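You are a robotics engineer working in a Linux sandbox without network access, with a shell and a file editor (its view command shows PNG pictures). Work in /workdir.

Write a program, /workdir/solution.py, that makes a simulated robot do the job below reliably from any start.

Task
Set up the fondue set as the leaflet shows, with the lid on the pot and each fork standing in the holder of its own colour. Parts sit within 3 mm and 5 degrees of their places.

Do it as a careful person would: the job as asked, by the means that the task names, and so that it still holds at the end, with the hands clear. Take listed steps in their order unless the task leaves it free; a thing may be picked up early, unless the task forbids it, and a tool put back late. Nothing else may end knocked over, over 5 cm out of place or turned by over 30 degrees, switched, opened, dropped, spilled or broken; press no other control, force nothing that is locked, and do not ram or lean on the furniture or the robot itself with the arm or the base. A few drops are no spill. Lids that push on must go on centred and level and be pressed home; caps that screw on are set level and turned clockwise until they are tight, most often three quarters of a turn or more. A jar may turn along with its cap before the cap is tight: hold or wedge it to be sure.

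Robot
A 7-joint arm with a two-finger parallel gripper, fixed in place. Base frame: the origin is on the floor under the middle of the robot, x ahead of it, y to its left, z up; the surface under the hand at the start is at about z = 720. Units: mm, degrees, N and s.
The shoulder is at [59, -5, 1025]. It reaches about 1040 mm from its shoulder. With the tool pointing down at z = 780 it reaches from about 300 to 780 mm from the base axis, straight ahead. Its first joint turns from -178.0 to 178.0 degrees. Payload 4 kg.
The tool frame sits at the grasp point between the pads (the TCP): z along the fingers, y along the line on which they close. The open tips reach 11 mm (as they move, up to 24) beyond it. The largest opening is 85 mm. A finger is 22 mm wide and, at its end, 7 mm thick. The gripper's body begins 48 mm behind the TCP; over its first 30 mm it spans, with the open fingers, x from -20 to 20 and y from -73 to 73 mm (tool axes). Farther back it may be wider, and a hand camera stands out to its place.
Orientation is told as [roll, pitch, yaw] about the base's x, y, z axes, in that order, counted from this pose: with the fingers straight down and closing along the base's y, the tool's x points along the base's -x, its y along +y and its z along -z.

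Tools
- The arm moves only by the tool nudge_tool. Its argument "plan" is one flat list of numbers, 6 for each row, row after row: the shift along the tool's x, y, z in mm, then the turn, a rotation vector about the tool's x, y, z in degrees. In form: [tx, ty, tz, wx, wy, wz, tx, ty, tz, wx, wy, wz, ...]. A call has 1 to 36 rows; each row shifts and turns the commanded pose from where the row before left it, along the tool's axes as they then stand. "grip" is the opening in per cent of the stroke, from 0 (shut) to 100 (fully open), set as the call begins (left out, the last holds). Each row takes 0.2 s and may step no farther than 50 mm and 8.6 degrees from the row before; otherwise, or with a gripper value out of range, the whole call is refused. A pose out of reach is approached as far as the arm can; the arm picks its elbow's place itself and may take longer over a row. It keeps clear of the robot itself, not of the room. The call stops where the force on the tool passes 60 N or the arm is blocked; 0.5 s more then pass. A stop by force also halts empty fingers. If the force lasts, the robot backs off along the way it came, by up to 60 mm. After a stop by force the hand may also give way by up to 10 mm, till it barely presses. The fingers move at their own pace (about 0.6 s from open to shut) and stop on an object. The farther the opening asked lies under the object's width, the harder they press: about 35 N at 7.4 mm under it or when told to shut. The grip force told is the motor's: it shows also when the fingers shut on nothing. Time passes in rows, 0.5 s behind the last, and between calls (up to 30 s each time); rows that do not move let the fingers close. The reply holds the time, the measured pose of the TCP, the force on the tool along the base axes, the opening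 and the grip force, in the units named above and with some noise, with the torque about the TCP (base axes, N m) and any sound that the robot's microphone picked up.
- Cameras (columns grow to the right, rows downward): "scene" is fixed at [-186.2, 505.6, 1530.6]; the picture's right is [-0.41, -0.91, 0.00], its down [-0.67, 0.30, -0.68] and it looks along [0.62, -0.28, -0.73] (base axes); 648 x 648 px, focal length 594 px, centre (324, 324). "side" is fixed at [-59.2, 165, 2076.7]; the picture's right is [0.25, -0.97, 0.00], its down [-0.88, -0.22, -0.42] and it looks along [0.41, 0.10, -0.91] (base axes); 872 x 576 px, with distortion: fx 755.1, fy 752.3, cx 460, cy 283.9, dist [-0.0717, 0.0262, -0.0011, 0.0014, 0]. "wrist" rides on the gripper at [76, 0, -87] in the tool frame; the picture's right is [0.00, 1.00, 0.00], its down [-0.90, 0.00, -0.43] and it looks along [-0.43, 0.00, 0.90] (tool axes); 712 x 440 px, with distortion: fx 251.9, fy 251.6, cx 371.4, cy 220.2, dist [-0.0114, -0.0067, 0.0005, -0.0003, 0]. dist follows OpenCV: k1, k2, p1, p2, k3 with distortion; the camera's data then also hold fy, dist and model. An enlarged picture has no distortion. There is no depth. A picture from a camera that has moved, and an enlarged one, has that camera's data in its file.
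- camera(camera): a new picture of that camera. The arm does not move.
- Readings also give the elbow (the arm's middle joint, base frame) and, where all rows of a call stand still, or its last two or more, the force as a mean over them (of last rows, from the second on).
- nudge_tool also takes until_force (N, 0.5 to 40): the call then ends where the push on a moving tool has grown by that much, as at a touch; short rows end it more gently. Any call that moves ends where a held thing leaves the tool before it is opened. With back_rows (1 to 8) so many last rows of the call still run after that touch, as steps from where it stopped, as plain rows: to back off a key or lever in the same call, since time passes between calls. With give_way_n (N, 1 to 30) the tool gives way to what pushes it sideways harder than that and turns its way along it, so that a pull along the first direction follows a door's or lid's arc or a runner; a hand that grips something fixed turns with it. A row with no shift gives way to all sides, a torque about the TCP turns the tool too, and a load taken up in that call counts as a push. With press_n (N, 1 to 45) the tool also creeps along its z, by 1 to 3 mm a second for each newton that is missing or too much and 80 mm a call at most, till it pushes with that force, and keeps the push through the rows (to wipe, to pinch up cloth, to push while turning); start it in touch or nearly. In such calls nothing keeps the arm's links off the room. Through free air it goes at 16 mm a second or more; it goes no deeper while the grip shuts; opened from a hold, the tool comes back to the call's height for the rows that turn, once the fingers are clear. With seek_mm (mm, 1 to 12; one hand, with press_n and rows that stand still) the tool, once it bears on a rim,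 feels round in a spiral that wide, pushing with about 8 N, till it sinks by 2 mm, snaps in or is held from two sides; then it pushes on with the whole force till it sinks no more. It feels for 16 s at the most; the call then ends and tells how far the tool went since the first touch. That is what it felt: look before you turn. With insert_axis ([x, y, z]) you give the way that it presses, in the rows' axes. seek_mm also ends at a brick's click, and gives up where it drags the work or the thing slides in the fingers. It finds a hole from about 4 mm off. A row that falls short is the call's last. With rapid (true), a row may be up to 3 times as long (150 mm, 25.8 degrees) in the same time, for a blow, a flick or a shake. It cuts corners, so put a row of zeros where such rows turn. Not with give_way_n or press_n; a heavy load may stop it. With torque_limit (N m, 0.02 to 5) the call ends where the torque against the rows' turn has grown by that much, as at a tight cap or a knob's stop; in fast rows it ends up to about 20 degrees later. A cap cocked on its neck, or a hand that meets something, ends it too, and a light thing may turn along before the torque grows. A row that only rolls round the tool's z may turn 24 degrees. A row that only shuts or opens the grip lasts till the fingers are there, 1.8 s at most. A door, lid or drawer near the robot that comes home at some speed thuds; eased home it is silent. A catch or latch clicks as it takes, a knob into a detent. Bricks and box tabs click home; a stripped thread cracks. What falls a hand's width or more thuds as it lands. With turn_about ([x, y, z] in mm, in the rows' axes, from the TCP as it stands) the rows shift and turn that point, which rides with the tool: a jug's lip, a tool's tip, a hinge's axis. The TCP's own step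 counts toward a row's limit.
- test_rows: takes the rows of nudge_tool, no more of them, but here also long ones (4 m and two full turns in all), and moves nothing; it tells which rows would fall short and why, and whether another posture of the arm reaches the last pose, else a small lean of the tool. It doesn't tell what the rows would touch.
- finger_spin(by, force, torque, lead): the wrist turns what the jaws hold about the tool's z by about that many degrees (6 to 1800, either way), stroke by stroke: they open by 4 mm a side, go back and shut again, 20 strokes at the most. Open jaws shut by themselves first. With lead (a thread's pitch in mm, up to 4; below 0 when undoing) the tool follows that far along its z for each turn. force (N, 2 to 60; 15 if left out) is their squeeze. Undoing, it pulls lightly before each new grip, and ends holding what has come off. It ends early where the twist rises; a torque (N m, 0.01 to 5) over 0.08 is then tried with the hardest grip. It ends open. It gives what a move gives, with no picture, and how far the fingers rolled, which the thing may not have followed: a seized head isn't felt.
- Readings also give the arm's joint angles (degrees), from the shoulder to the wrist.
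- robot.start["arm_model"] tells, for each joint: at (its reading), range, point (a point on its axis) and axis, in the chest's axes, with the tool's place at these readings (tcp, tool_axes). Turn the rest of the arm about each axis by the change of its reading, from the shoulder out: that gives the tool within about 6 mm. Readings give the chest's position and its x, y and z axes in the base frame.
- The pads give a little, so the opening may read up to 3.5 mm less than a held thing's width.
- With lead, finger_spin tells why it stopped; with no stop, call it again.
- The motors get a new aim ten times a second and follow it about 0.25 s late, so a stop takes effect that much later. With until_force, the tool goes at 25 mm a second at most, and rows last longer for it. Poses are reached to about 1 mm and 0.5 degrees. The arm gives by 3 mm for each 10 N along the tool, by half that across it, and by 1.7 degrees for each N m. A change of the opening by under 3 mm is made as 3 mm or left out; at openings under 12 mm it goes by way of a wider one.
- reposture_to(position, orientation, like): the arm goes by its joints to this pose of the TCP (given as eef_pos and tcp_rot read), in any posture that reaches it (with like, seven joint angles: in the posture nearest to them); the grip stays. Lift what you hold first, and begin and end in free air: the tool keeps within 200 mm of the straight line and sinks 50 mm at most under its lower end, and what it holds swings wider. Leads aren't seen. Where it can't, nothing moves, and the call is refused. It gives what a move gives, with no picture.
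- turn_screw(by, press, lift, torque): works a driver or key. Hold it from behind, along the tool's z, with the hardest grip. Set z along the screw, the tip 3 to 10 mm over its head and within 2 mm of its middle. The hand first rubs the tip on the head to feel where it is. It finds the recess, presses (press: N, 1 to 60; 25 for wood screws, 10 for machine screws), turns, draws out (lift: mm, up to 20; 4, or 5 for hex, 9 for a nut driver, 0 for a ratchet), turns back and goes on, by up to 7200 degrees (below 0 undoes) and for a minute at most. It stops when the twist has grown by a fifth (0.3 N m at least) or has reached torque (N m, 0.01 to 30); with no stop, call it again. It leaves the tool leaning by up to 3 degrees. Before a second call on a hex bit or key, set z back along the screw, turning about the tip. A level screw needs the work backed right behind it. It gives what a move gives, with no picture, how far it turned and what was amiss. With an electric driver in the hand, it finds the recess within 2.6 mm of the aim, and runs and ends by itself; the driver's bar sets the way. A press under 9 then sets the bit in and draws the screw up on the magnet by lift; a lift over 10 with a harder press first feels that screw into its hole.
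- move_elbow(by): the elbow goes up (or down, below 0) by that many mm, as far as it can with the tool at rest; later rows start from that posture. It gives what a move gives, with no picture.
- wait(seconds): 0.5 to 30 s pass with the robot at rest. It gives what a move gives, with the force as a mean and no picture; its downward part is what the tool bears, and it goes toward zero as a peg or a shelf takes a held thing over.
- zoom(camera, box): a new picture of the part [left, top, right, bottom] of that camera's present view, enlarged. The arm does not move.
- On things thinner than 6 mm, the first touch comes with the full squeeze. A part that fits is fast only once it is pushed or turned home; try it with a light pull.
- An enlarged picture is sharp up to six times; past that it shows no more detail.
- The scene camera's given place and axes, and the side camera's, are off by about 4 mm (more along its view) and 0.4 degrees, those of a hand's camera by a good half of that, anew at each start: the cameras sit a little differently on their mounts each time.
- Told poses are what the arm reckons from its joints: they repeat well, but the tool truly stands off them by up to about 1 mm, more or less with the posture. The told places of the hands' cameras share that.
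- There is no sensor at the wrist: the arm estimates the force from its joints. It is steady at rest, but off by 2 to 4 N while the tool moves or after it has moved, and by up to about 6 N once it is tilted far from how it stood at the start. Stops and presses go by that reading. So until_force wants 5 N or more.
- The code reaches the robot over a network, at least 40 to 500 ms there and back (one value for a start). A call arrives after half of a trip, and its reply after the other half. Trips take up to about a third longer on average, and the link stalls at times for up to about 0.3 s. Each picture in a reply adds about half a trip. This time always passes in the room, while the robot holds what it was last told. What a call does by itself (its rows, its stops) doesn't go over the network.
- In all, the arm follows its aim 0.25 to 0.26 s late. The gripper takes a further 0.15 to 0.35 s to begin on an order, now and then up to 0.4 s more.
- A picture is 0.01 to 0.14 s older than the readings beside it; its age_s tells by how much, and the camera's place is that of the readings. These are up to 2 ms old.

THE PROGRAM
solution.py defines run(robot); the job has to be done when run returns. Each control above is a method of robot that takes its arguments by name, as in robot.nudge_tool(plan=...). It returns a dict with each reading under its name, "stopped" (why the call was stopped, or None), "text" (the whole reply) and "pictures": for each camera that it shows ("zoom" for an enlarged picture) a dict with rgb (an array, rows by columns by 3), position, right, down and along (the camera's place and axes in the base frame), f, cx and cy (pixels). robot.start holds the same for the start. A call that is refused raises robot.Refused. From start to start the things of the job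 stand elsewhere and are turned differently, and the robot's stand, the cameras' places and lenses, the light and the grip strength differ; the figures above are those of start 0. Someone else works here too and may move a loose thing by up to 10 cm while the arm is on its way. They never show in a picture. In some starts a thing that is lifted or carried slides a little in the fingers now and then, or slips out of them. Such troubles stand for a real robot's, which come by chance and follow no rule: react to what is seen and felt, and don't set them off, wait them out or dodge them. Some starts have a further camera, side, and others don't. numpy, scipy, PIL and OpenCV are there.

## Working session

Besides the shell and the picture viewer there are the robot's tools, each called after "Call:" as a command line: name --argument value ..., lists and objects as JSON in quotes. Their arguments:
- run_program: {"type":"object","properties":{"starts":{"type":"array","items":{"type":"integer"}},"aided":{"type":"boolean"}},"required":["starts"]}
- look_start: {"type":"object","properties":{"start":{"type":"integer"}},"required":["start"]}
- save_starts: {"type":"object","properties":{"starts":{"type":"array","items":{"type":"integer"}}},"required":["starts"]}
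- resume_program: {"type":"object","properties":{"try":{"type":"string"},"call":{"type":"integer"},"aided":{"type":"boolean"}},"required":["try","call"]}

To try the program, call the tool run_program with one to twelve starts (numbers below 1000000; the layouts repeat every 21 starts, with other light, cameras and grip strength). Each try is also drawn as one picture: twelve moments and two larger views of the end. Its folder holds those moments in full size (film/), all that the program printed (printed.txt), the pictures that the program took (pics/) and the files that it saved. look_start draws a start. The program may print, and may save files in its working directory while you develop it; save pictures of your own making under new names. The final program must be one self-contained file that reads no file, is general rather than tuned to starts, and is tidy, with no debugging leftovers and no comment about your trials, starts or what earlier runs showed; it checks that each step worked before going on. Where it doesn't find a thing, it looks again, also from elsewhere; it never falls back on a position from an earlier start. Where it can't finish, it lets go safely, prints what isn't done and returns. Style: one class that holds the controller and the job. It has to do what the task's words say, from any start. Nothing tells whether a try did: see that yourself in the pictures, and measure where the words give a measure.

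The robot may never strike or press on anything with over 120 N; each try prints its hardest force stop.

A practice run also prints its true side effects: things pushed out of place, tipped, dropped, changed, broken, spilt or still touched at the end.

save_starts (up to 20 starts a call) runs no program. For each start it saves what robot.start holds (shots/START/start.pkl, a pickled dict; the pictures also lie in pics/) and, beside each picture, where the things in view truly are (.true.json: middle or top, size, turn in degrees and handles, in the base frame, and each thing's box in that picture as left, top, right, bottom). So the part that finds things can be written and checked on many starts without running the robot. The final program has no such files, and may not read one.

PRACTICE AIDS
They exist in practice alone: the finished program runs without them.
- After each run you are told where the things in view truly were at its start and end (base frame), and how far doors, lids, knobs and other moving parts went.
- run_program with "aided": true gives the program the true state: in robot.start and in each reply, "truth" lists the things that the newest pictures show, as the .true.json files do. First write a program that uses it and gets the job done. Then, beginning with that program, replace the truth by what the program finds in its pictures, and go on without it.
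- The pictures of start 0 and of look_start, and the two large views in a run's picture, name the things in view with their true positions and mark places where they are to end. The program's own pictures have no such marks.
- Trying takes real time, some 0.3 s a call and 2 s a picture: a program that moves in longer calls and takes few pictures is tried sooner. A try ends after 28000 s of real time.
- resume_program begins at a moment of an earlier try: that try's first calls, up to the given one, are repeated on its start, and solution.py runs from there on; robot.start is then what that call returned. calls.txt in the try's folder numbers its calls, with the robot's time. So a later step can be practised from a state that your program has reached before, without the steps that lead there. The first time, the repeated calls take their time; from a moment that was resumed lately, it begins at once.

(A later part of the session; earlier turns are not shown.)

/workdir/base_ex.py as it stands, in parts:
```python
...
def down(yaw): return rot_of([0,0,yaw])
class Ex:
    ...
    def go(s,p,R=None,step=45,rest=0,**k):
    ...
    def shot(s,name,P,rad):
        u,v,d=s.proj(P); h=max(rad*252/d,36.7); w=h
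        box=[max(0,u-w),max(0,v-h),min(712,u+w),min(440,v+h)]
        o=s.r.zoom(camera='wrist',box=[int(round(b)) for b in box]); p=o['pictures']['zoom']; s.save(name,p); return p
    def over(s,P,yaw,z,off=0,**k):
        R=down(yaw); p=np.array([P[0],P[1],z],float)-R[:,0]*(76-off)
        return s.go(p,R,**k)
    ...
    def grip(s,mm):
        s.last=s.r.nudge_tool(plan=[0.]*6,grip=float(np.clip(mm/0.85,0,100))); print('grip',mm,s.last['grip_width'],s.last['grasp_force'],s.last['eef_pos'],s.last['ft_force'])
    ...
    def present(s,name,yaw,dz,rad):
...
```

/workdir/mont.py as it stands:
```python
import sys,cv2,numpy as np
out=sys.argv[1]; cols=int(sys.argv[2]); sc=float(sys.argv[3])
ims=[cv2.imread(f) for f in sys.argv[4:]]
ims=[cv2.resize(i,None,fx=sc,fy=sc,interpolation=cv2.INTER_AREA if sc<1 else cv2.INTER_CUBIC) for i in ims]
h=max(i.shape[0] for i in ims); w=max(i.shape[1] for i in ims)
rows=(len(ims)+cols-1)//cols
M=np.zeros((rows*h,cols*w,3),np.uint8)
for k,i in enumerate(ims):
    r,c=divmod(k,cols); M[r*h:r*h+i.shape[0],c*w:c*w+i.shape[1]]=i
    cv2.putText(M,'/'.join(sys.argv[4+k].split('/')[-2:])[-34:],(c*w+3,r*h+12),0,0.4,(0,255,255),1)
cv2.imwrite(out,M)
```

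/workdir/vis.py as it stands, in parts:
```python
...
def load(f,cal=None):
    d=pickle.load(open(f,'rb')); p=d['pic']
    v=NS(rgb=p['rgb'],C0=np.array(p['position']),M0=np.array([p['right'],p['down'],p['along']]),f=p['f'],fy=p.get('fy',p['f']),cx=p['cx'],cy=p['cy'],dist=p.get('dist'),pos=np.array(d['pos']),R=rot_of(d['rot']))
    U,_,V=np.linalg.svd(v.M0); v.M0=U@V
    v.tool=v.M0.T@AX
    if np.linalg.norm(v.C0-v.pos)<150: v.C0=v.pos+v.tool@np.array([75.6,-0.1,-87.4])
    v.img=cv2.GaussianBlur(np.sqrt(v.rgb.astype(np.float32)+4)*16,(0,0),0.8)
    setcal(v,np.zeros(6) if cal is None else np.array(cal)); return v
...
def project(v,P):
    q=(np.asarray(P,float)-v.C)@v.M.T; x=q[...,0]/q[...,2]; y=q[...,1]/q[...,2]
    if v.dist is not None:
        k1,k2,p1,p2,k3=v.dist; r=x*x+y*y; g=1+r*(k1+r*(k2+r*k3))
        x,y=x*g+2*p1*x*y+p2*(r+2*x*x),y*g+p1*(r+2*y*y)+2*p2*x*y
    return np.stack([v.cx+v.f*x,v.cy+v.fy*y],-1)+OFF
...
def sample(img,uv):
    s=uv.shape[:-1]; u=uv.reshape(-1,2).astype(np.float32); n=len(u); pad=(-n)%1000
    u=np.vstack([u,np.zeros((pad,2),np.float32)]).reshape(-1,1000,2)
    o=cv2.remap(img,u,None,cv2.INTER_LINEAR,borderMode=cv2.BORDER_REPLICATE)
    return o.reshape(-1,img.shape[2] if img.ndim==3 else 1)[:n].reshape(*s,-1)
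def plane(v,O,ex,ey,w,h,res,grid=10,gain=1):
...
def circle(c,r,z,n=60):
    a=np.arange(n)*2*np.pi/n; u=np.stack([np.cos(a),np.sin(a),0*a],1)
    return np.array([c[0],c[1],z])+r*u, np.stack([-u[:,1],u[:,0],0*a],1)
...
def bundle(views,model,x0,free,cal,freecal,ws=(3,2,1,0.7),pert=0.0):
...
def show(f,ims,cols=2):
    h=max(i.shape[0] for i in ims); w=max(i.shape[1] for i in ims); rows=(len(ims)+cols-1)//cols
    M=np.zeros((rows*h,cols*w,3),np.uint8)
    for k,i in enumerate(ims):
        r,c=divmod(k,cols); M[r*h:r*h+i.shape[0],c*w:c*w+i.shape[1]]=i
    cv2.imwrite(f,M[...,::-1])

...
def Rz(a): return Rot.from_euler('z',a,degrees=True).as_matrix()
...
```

View /workdir/v/a.png

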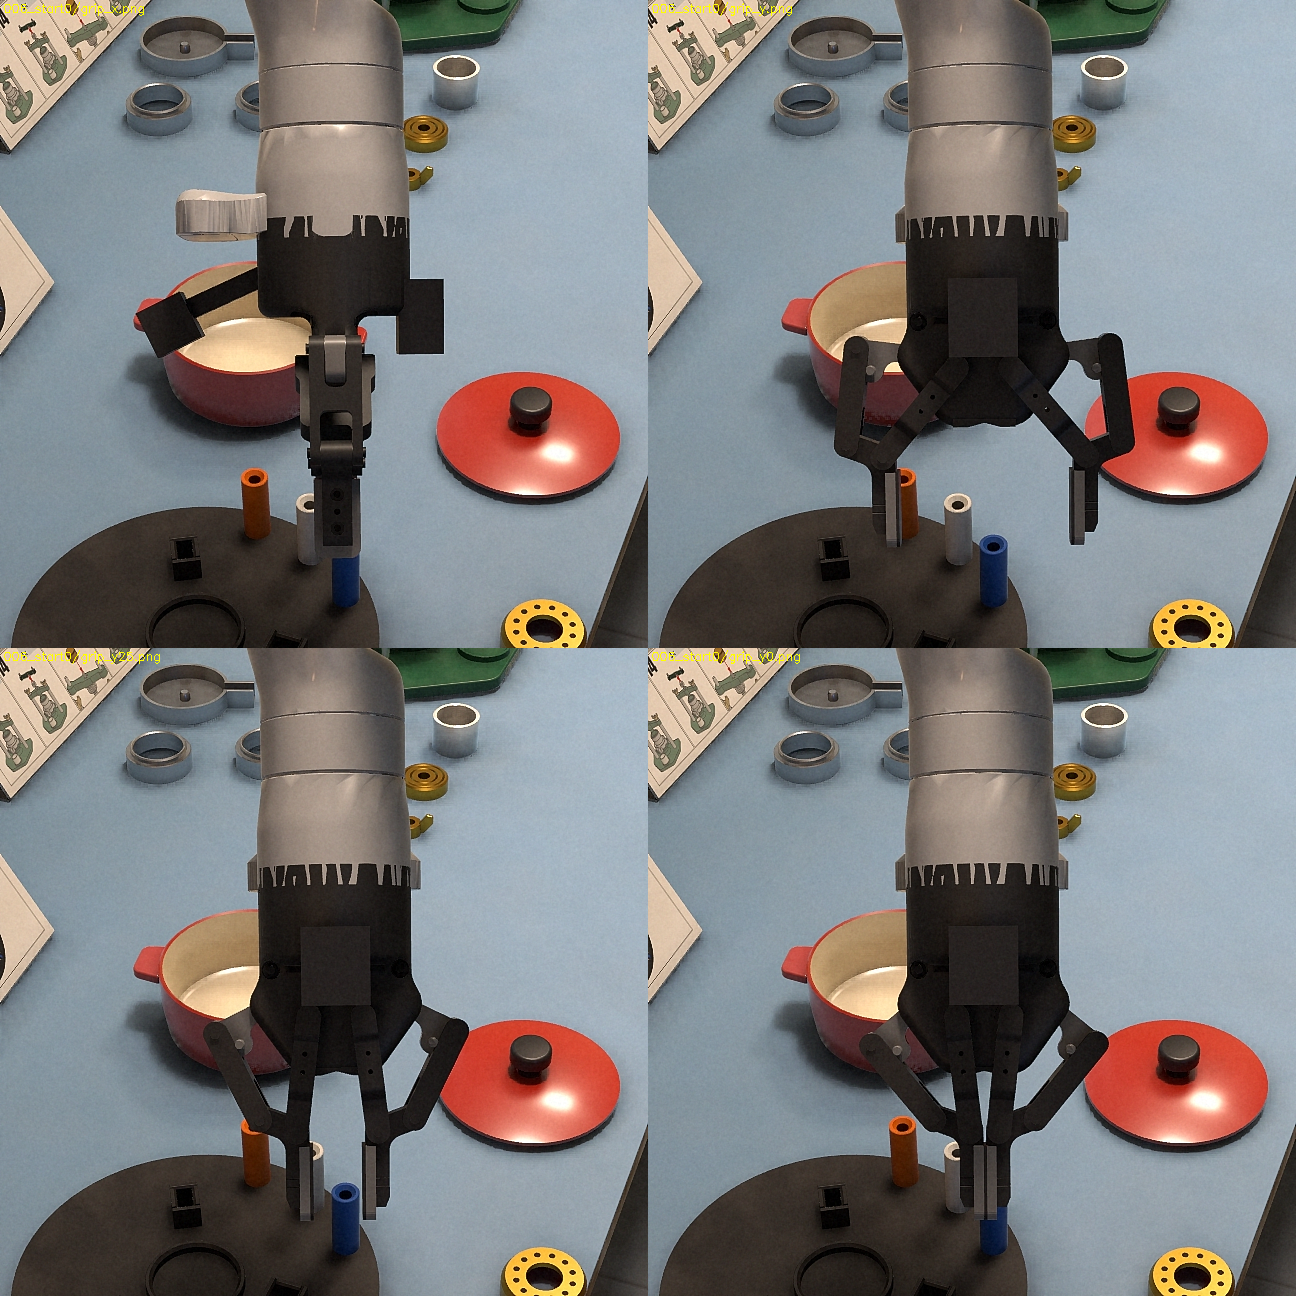

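View /workdir/v/b.png

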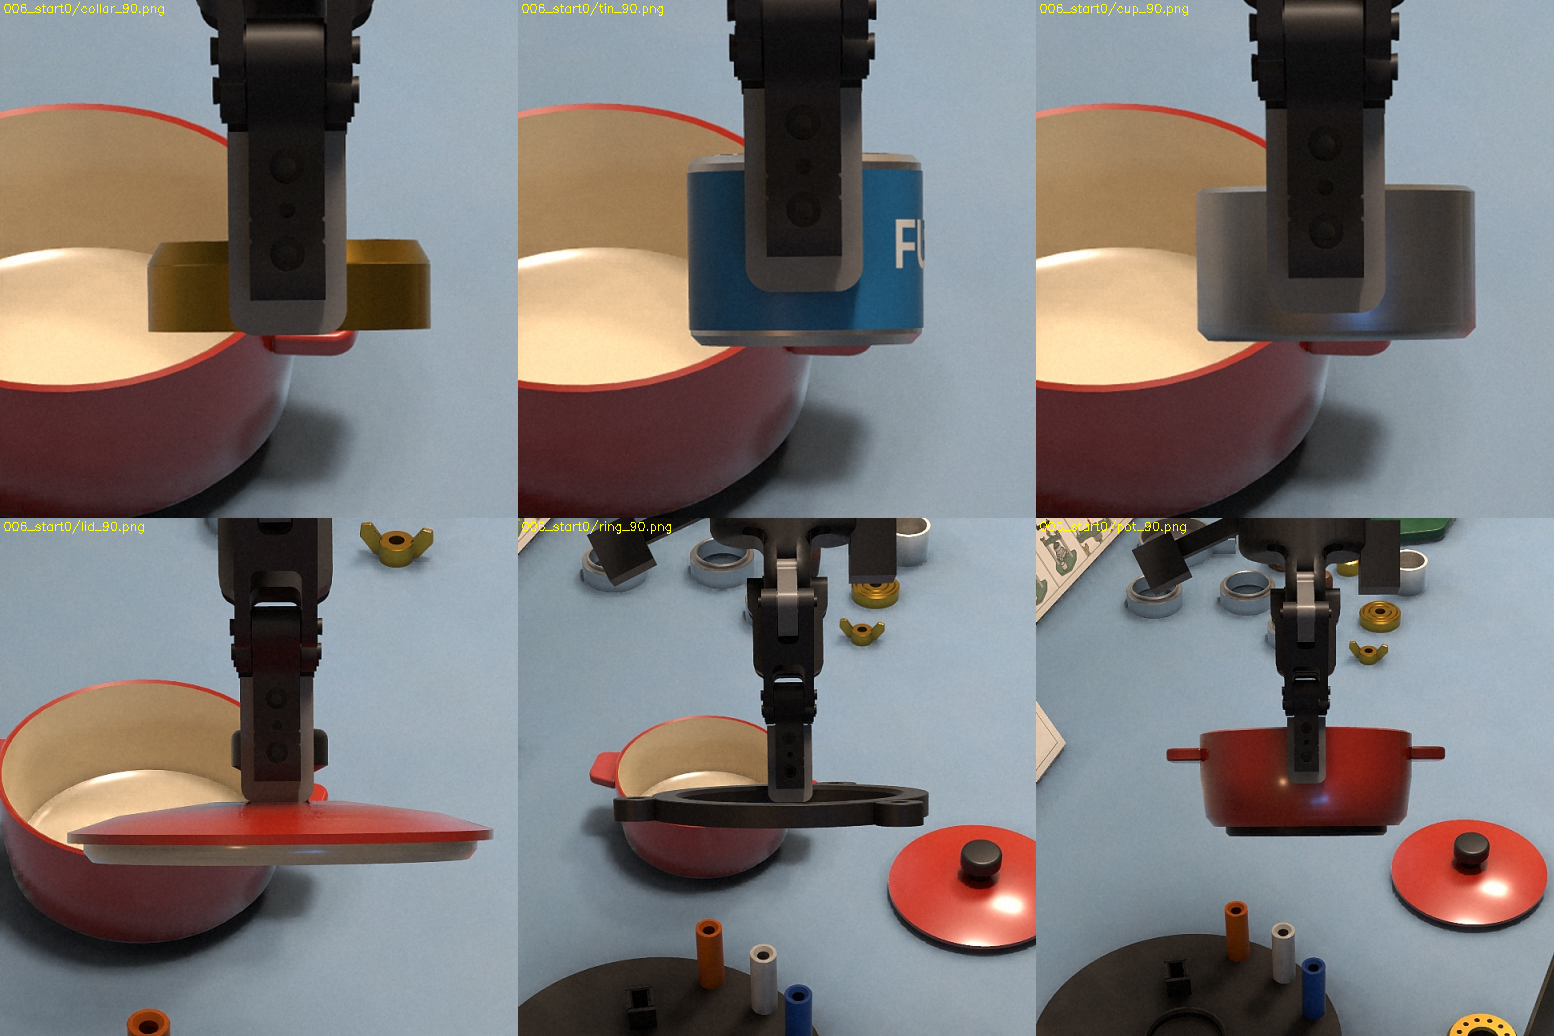

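View /workdir/v/c.png

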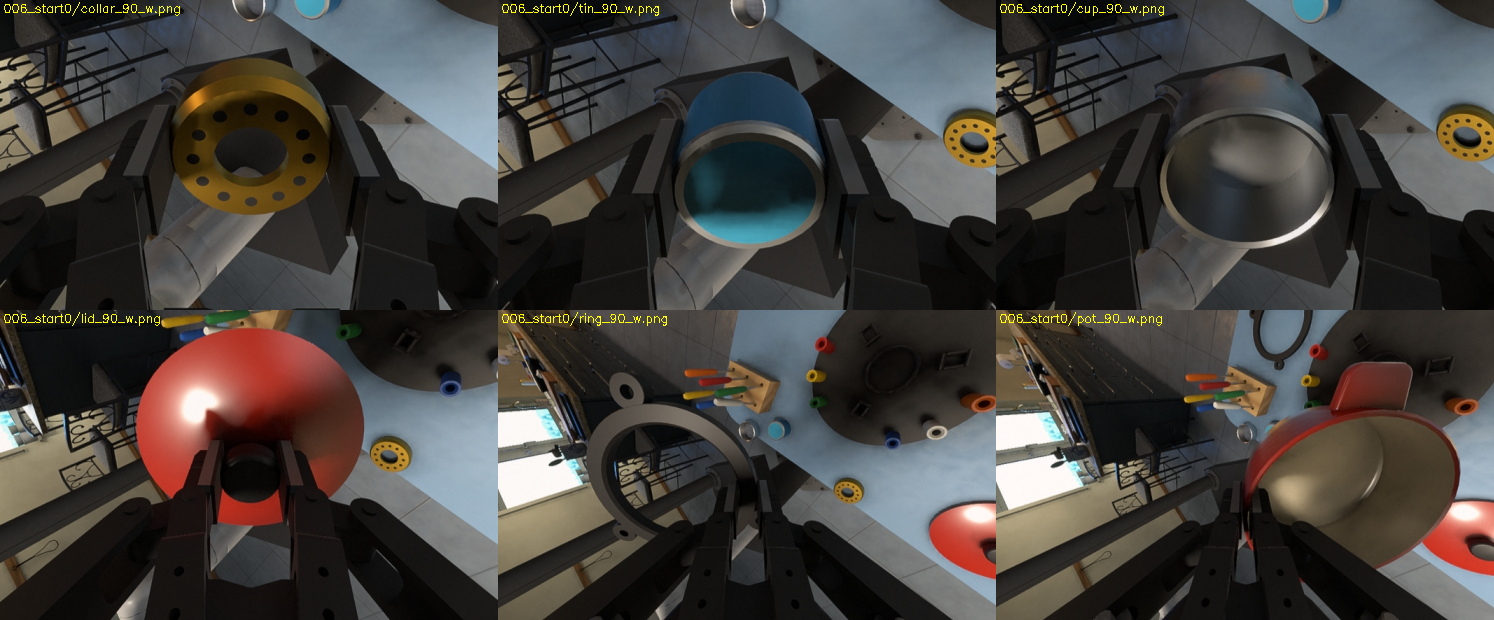

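```bash
cd /workdir; cat base_ex.py > solution.py; cat >> solution.py <<'E'
def tilt(R,ax,a): return R@Rot.from_euler(ax,a,degrees=True).as_matrix()
def run(robot):
    e=Ex(robot); e.verbose=False
    H=[450,250,1050]
    e.go(H,down(-90))
    u=np.array([np.cos(np.radians(40)),np.sin(np.radians(40)),0])
    L=np.array([476,584,781.])
    R=tilt(down(-140),'y',20)
    print(R[:,2],R[:,0])
    e.grip(35)
    e.verbose=True
    e.go([420,480,1000],down(-140))
    for k,yaw in enumerate([-80,-200]):
        e.go([400,450,1000],down(yaw))
    e.go([420,480,1000],down(-140))
    P=L+u*7+[0,0,38]
    e.go(P+[0,0,80],R,rest=2); e.shot('leg_above',L,70)
    e.go(P,step=10,rest=2); e.shot('leg_pre',P+[0,0,-30],60)
    e.grip(0); e.shot('leg_got',P+[0,0,-30],60)
    e.go(P+[0,0,40],step=8,rest=2); e.shot('leg_up',P+[0,0,10],60)
    e.go(P+[-60,-60,130]); e.go(H,down(-140)); e.go(H,down(-90))
    e.present('leg_90',90,40,70)
    e.go(H,down(-180))
    e.present('leg_0',0,40,70)
    B=np.array([479,316,729.])
    for a in (105,-15,-135):
        Ra=tilt(down(a-180),'y',20); d=np.array([np.cos(np.radians(a)),np.sin(np.radians(a)),0])
        e.go(B+d*84+[0,0,180],Ra); e.go(B+d*84+[0,0,120],Ra,rest=2); e.shot(f'leg_at{a}',B+d*62+[0,0,40],80); print(e.last['text'])
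        e.go(B+d*84+[0,0,180],Ra)
    e.go(H,down(-220)); e.go(H,down(-140))
    e.go([420,480,1000],down(-140)); e.go(P+[0,0,60],R); e.go(P,step=4); e.grip(35); e.go(P+[0,0,60]);e.go([420,480,1000],down(-140))
    e.go([300,380,1000],down(-90))
    for k,(yaw,off) in enumerate([(-45,76),(-135,76),(-225,76)]):
        e.over([226,392,830],yaw,1000,off=off+40,rest=2); e.shot(f'forks{k}',[226,392,840],100)
E
```

```text
(no output)
```

Call:
run_program --starts '[0]'

```text
start 0: the program ran to its end; ended at 92 s after 53 calls; force stops 0; side effects: none; picture: runs/007_start0/film.png
truly, at the start (base frame, mm): fondue stand base middle [479.0, 316.0, 749.0], turned -45.0 degrees; burner cup middle [179.0, 298.0, 734.0], turned -131.0 degrees; fuel tin middle [272.0, 278.0, 738.0], turned -45.0 degrees; flame collar middle [386.0, 113.0, 728.0], turned 76.0 degrees; bowed leg middle [443.0, 624.0, 781.0], turned 40.0 degrees; bowed leg middle [476.0, 584.0, 781.0], turned 40.0 degrees; bowed leg middle [510.0, 545.0, 781.0], turned 40.0 degrees; pot ring middle [342.0, 484.0, 725.0], turned -23.0 degrees; fondue pot middle [706.0, 185.0, 751.0], turned 53.0 degrees; pot lid middle [563.0, 28.0, 740.0], turned -28.0 degrees; red fondue fork middle [242.0, 407.0, 808.0], turned -45.0 degrees; yellow fondue fork middle [181.0, 407.0, 808.0], turned -45.0 degrees; green fondue fork middle [272.0, 377.0, 808.0], turned -45.0 degrees; blue fondue fork middle [211.0, 376.0, 808.0], turned -45.0 degrees; white fondue fork middle [241.0, 346.0, 808.0], turned -45.0 degrees; orange fondue fork middle [212.0, 438.0, 808.0], turned -45.0 degrees
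truly, at the end (base frame, mm): fondue stand base middle [479.0, 316.0, 749.0], turned -45.0 degrees; burner cup middle [179.0, 298.0, 734.0], turned -131.0 degrees; fuel tin middle [272.0, 278.0, 738.0], turned -45.0 degrees; flame collar middle [386.0, 113.0, 728.0], turned 76.0 degrees; bowed leg middle [443.0, 624.0, 781.0], turned 40.0 degrees; bowed leg middle [477.0, 584.0, 781.0], turned 40.0 degrees; bowed leg middle [510.0, 545.0, 781.0], turned 40.0 degrees; pot ring middle [342.0, 484.0, 725.0], turned -23.0 degrees; fondue pot middle [706.0, 185.0, 751.0], turned 53.0 degrees; pot lid middle [563.0, 28.0, 740.0], turned -28.0 degrees; red fondue fork middle [242.0, 407.0, 808.0], turned -45.0 degrees; yellow fondue fork middle [181.0, 407.0, 808.0], turned -45.0 degrees; green fondue fork middle [272.0, 377.0, 808.0], turned -45.0 degrees; blue fondue fork middle [211.0, 376.0, 808.0], turned -45.0 degrees; white fondue fork middle [241.0, 346.0, 808.0], turned -45.0 degrees; orange fondue fork middle [212.0, 438.0, 808.0], turned -45.0 degrees
 a turn about the tool's z of: [170.0, -270.0]
chest position: [0.1, -0.1, 1024.7]
chest axes: [[1.0, 0.0, 0.0], [0.0, 1.0, 0.0], [0.0, 0.0, 1.0]]
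go [560.1 294.3 909. ] err [ 0.1 -0.4  0.8] [-0.1  0.1 -0.1] None [-0.9, -1.8, -0.5] 10.1 56.1 [ 54  37  25  87   1  46 -51]
go [419.6 256.6 909. ] err [0.6 0.6 0.1] [-0.3  0.  -0.4] None [-1.4, -0.9, -2.3] 10.1 59.8 [  64   48   53   79  -27   88 -146]
go [419.6 256.6 849. ] err [ 0.1  0.7 -0.4] [-0.1  0.1 -0.3] None [-1.1, -1.3, -2.5] 10.1 61.2 [  64   53   52   83  -31   81 -144]
clock: 61.2
eef_pos: [419.7, 257.3, 848.6]
tcp_rot: [0.0, 20.1, 44.7]
ft_force: [-1.1, -1.3, -2.5]
mean force: [-1.26, -1.28, -3.07]
wrist_torque: [0.15, -0.26, 0.1]
grip_width: 10.1
grasp_force: 34.7
joint angles: [64.2, 52.7, 51.5, 83.2, -30.6, 81.2, -144.3]
elbow: [213.9, 301.1, 1275.9]
joints allow a turn about the tool's z of: [60.0, -360.0]
chest position: [0.1, -0.1, 1024.7]
chest axes: [[1.0, 0.0, 0.0], [0.0, 1.0, 0.0], [0.0, 0.0, 1.0]]
go [419.6 256.6 909. ] err [-0.   0.4  0.4] [-0.1  0.1 -0.2] None [0.2, -0.7, -1.8] 10.1 62.8 [  65   48   53   80  -27   88 -146]
go [ 450.  250. 1050.] err [ 0.3  0.7 -0.1] [-0.1 -0.1 -0.4] None [-1.0, -1.2, -2.3] 10.1 66.0 [ 54  23  33  80 -12  81 -62]
go [ 450.  250. 1050.] err [0.6 0.4 0.3] [ 0.1  0.1 -0.3] None [0.3, -2.0, -1.1] 10.1 68.9 [43 22 16 79 -6 80 13]
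go [ 420.  480. 1000.] err [ 0.6  0.7 -0.9] [ 0.2  0.1 -0.4] None [1.1, -1.9, -1.4] 10.1 71.0 [58 43 13 52 -9 86 -8]
go [481.4 588.5 879. ] err [ 0.8  0.6 -0.3] [0.  0.1 0. ] None [0.6, -0.8, -0.1] 10.1 72.6 [ 64  52  16  60 -10  50 -11]
go [481.4 588.5 819. ] err [0.6 0.1 1. ] [-0.1  0.2 -0.1] None [0.3, -2.2, 1.9] 10.1 76.3 [ 63  56  15  64 -10  43 -11]
grip 35 35.3 0.0 [481.7, 588.4, 818.1] [0.3, -1.3, 1.0]
go [481.4 588.5 879. ] err [ 0.8 -0.5 -0.5] [-0.1  0.2 -0.1] None [0.2, -1.4, 0.4] 35.3 78.7 [ 63  52  15  60  -9  50 -11]
go [ 420.  480. 1000.] err [ 0.7  0.8 -0.6] [0.1 0.1 0.1] None [0.5, -1.1, -1.5] 35.3 80.2 [58 43 13 52 -9 86 -8]
go [ 300.  380. 1000.] err [ 0.1  0.8 -0.4] [ 0.1 -0.3 -0.2] None [-0.5, -0.4, -0.9] 35.3 82.2 [59 21  2 89 -1 70 33]
go [ 197.7  420.3 1000. ] err [ 0.3  0.9 -0.1] [ 0.1 -0.2 -0.1] None [1.0, -0.7, -0.1] 35.3 84.5 [ 64  21 -11  90   4  70  59]
go [ 254.3  420.3 1000. ] err [1.2 0.7 0.5] [-0.1  0.1 -0.1] None [-0.6, -2.3, -0.8] 35.3 88.3 [ 71  23   9  86  -4  72 -16]
go [ 254.3  363.7 1000. ] err [ 0.1  0.6 -0.4] [-0.1  0.3  0. ] None [0.4, -1.7, -1.3] 35.3 92.1 [ 84  18  30  96 -10  69 -97]
```

```bash
cd /workdir; R=runs/007_start0; python3 mont.py v/a.png 2 1 $R/leg_{90,0}.png;  python3 mont.py v/b.png 3 0.8 $R/leg_{above,pre,got,up,at105,at-135}.png $R/forks?.png
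```

```text
(no output)
```

View /workdir/v/a.png

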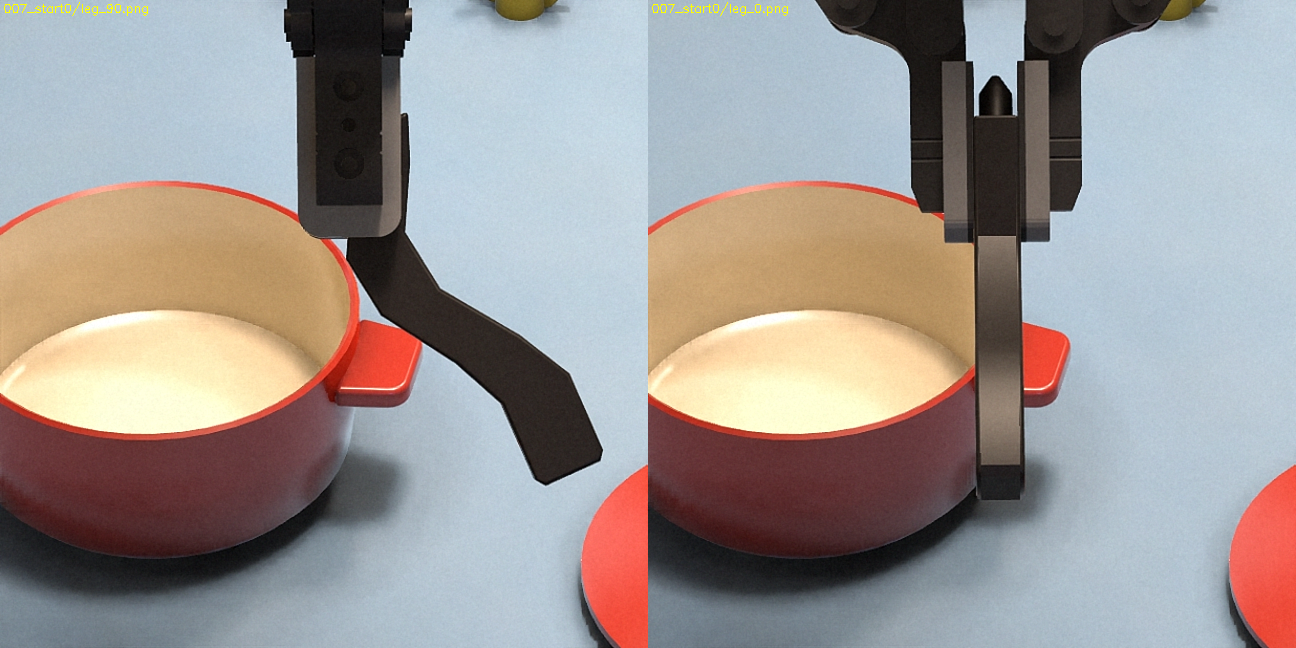

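View /workdir/v/b.png

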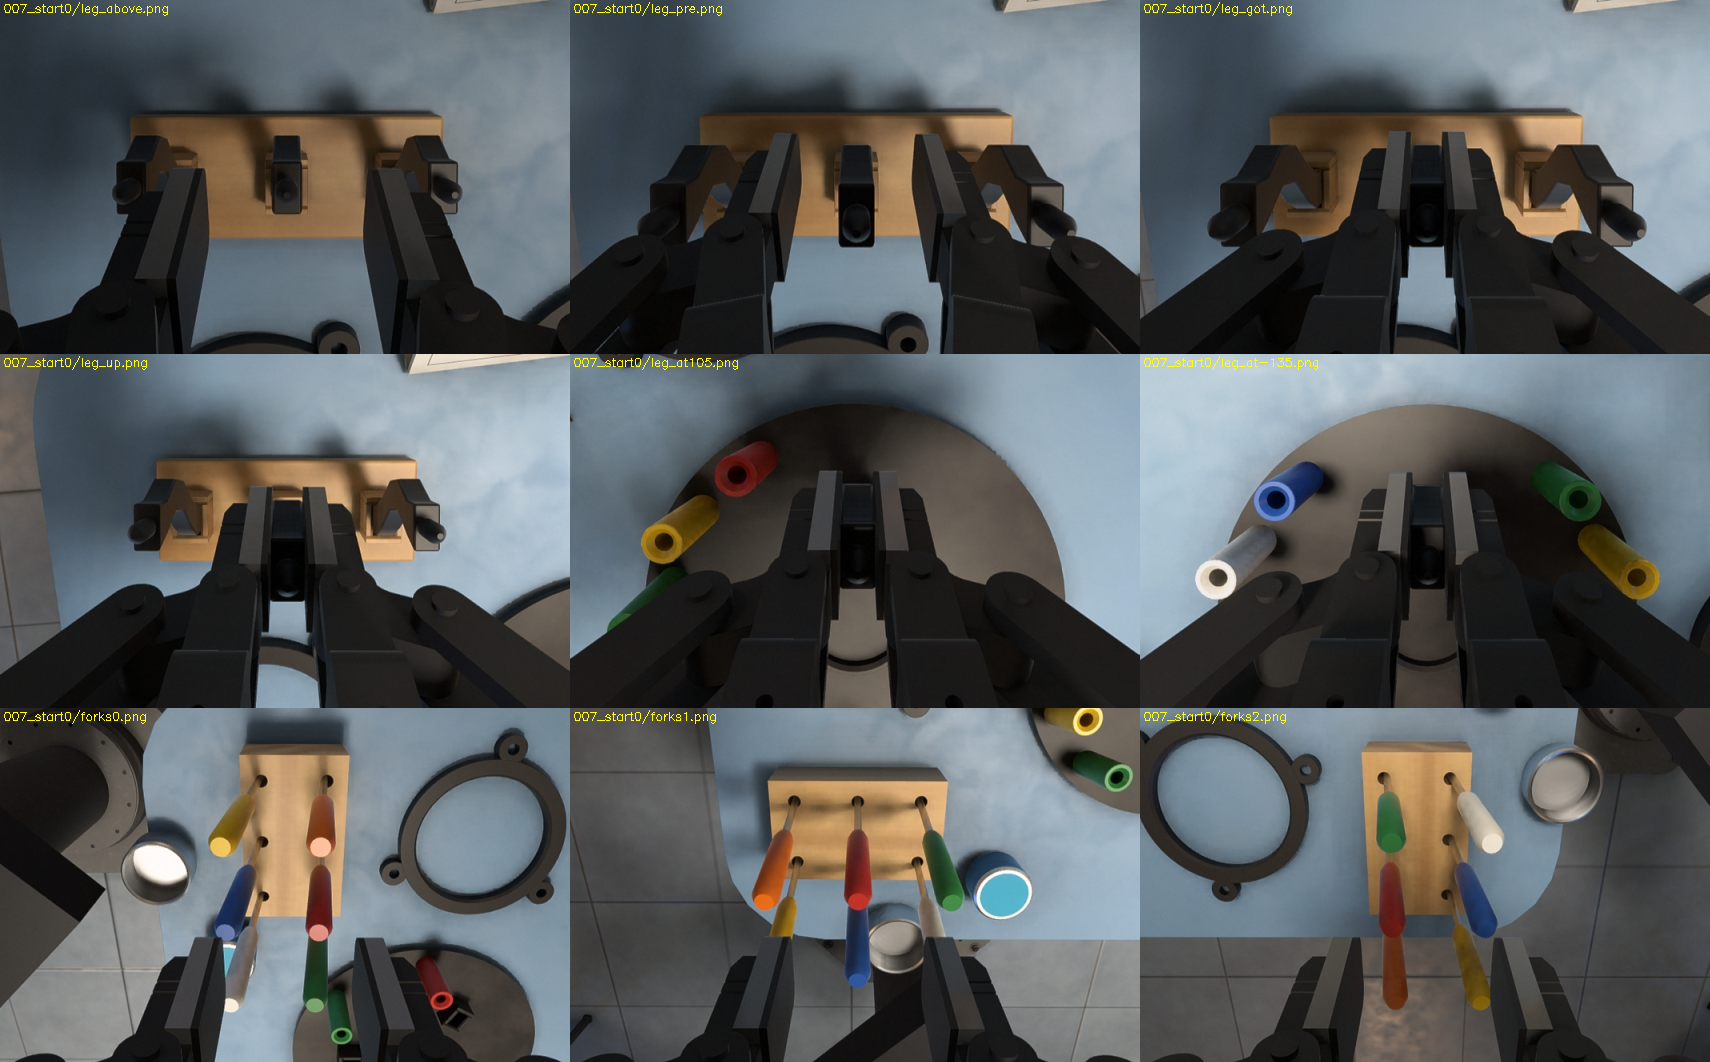

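```bash
cd /workdir; cat > m4.py <<'E'
from vis import *
v=load('runs/007_start0/leg_90.pkl'); R=v.R
a=np.radians(24.3); ex=R[:,0]*np.cos(a)-R[:,2]*np.sin(a)*-1; 
best=None
ez=-(R[:,2]*np.cos(a)-R[:,0]*np.sin(a)); ex=R[:,0]*np.cos(a)+R[:,2]*np.sin(a)
side=np.sign((v.C-v.pos)@R[:,1])
O=v.pos+R[:,2]*77+R[:,0]*-51.5+side*5*R[:,1]
im=plane(v,O+ez*50+ex*10,ex,ez,30,60,0.1,5)
v2=load('runs/007_start0/leg_0.pkl'); R=v2.R
im2=plane(v2,v2.pos+R[:,2]*0-R[:,0]*3,R[:,1],-R[:,2],20,20,0.07,5)
v3=load('runs/006_start0/pot_90.pkl'); R=v3.R
im3=plane(v3,v3.pos+R[:,2]*25+R[:,1]*64,R[:,0],-R[:,2],95,45,0.2,10)
v3=load('runs/006_start0/lid_90.pkl'); R=v3.R
im4=plane(v3,v3.pos+R[:,2]*25,R[:,0],-R[:,2],75,28,0.15,5)
M=np.zeros((1400,1600,3),np.uint8); M[:1200,:600]=im; M[:im2.shape[0],600:600+im2.shape[1]]=im2; M[575:575+450,600:600+950]=im3; M[1025:1025+im4.shape[0],600:600+im4.shape[1]]=im4
cv2.imwrite('v/a.png',M[...,::-1])
E
python3 m4.py
```

```text
(no output)
```

View /workdir/v/a.png

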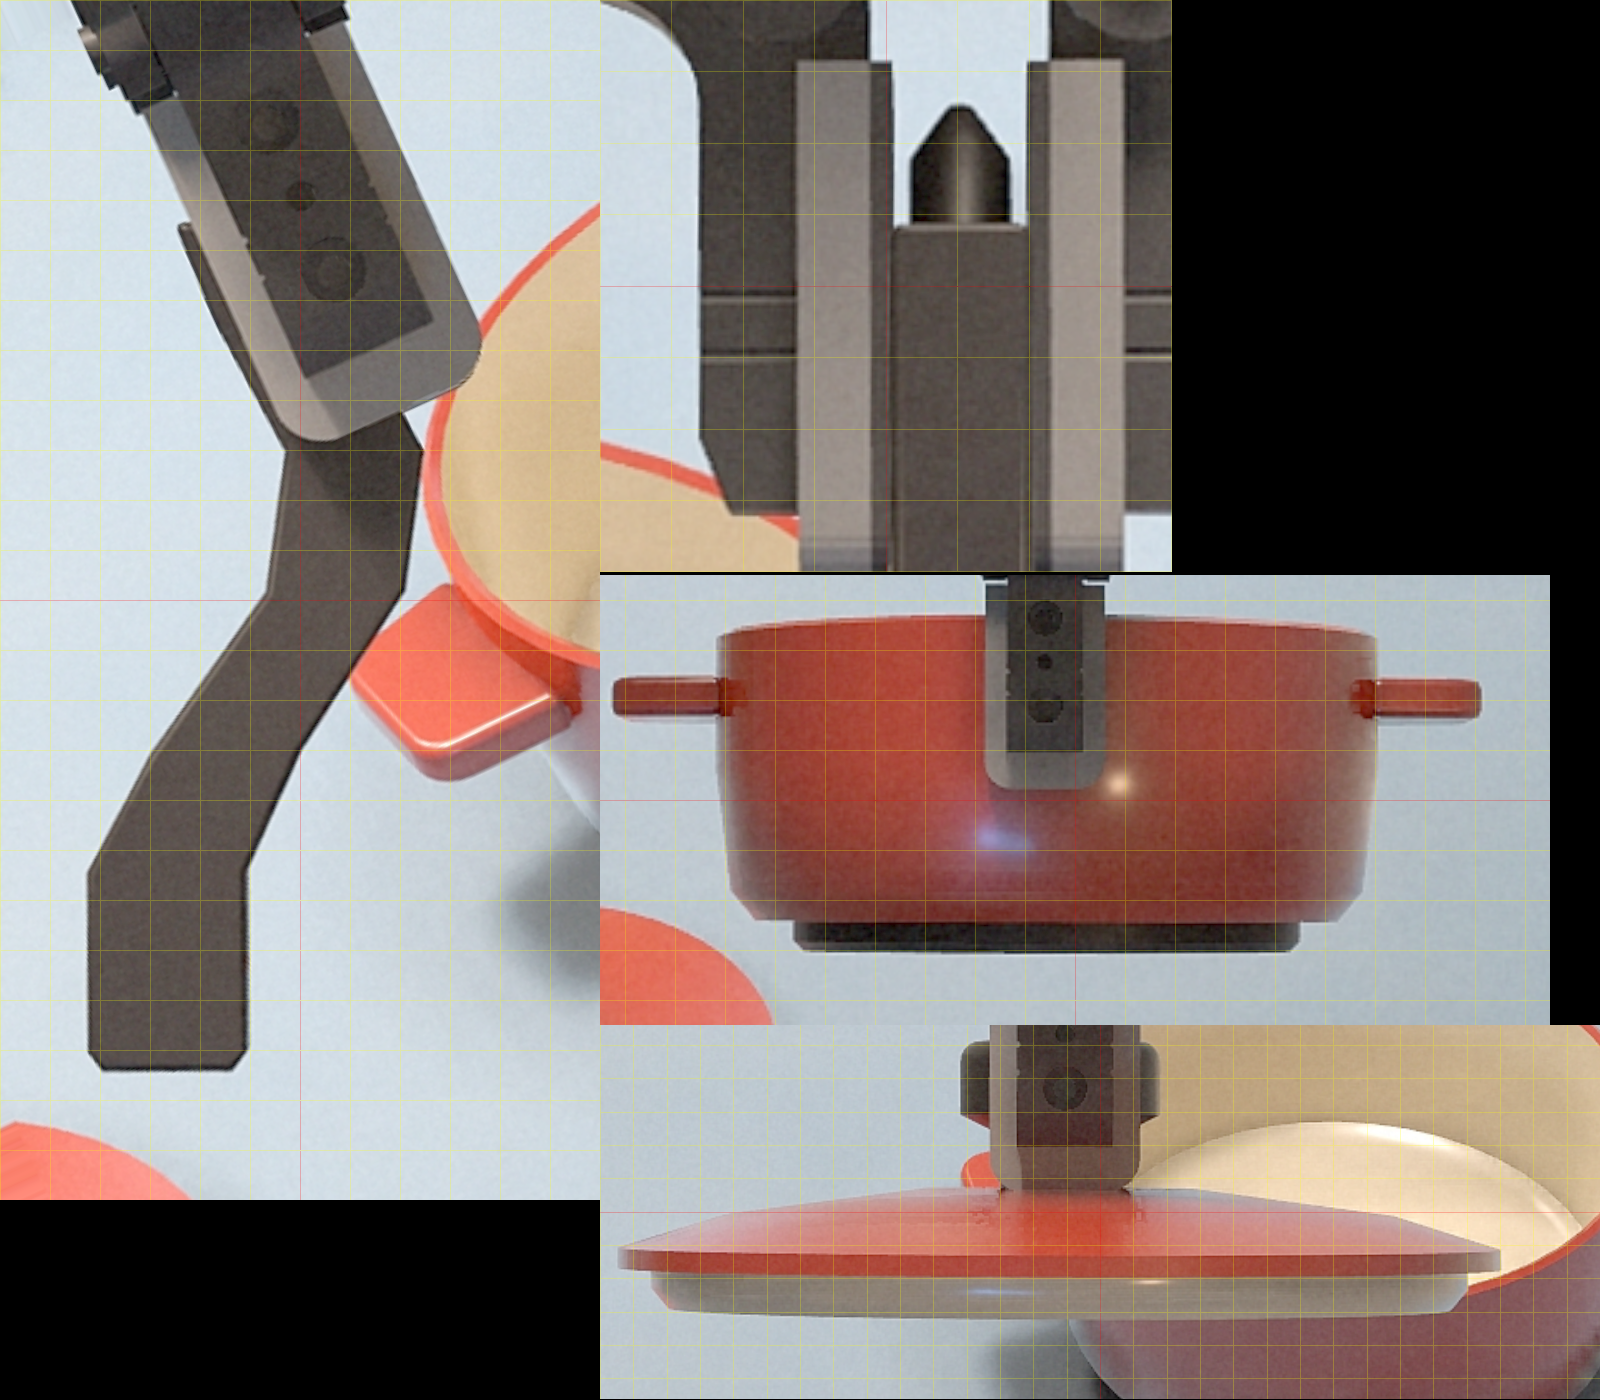

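```bash
cd /workdir; cat > m5.py <<'E'
from vis import *
cal=np.load('cal0.npy')
def L(*n): return [load(f'runs/{k}.pkl',cal) for k in n]
def radial(V,c,z,rmax,rmin=0):
    # mean radial gradient profile at height z, peaks
    out=[]
    for v in V:
        rs=np.arange(rmin,rmax,0.05); a=np.arange(180)*np.pi/90
        P=np.stack([c[0]+rs[:,None]*np.cos(a),c[1]+rs[:,None]*np.sin(a),z+0*rs[:,None]*a],-1)
        s=sample(v.img,project(v,P)); g=np.linalg.norm(s[4:]-s[:-4],axis=2); out.append(np.minimum(g,np.percentile(g,97)).mean(1))
    g=np.mean(out,0); r=rs[2:-2]
    return [(round(r[i],2),round(float(g[i]),1)) for i in range(3,len(g)-3) if g[i]==g[i-3:i+4].max() and g[i]>0.35*g.max()]
def one(name,V,c,r,z):
    m=lambda x,C:circle(x[:2],x[2],x[3],90)
    x,_,_,md,n=bundle(V,m,[*c,r,z],[0,1,2,3],cal,False,ws=(1,0.6,0.4)); print(name,x,round(md,3),n); return x
V=L('004_start0/tin0','004_start0/tin1'); x=one('tin gel',V,(272,278),19,756); print(radial(V[:1],x[:2],756,25))
V=L('004_start0/collar0','004_start0/collar1'); x=one('collar hole',V,(386,113),11.5,737); x=one('collar top',V,x[:2],24.5,737); print(radial(V[:1],x[:2],737,30))
V=L('004_start0/cup0','004_start0/cup1'); x=one('cup',V,(179,298),24.5,748); print(radial(V[:1],x[:2],748,30),radial(V[1:],x[:2],748,30))
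V=L('004_start0/pot0','004_start0/pot1'); x=one('pot',V,(706,185),62.5,782); print(radial(V[:1],x[:2],782,70,55)); pc=x[:2]; pv=V[1]
V=L('004_start0/lid0','004_start0/lid1'); x=one('lid',V,(563,28),66,729); print(radial(V[:1],x[:2],760,20))
V=L('004_start0/ring0','004_start0/ring1')
ims=[plane(V[1],[342,484,730],Rz(-23)[:,0],Rz(-23)[:,1],90,90,0.25,10),plane(pv,[*pc,773.5],Rz(53)[:,0],Rz(53)[:,1],95,60,0.25,10)]
V=L('004_start0/leg0','004_start0/leg1','007_start0/leg_above','007_start0/leg_pre')
for v in (V[0],V[2]): ims.append(plane(v,[476,584,816.5],Rz(40)[:,0],Rz(40)[:,1],30,14,0.08,5))
show('v/a.png',ims)
E
python3 m5.py
```

```text
tin gel [272.65 278.58  18.37 756.74] 0.061 183
[(np.float64(18.45), 15.5), (np.float64(21.0), 11.4), (np.float64(22.3), 15.0)]
collar hole [386.15 113.27  11.89 737.4 ] 0.023 185
collar top [386.2  113.22  24.94 737.73] 0.028 157
[(np.float64(11.9), 53.3), (np.float64(11.95), 53.3), (np.float64(12.0), 53.3), (np.float64(25.05), 50.9), (np.float64(26.8), 39.1)]
cup [178.64 297.82  24.6  749.07] 0.07 100
[(np.float64(20.15), 3.9), (np.float64(23.15), 2.7), (np.float64(24.05), 2.9), (np.float64(24.75), 6.3), (np.float64(26.4), 6.7), (np.float64(27.75), 5.0)] [(np.float64(1.4), 8.9), (np.float64(23.25), 7.4), (np.float64(24.25), 7.4), (np.float64(24.75), 7.9), (np.float64(26.25), 7.4), (np.float64(27.8), 5.8)]
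pot [706.55 185.11  63.05 781.9 ] 0.032 168
[(np.float64(63.05), 14.7), (np.float64(64.95), 6.3), (np.float64(65.95), 13.5)]
lid [563.18  28.36  66.08 728.62] 0.044 175
[(np.float64(12.35), 12.5), (np.float64(14.6), 16.8)]
```

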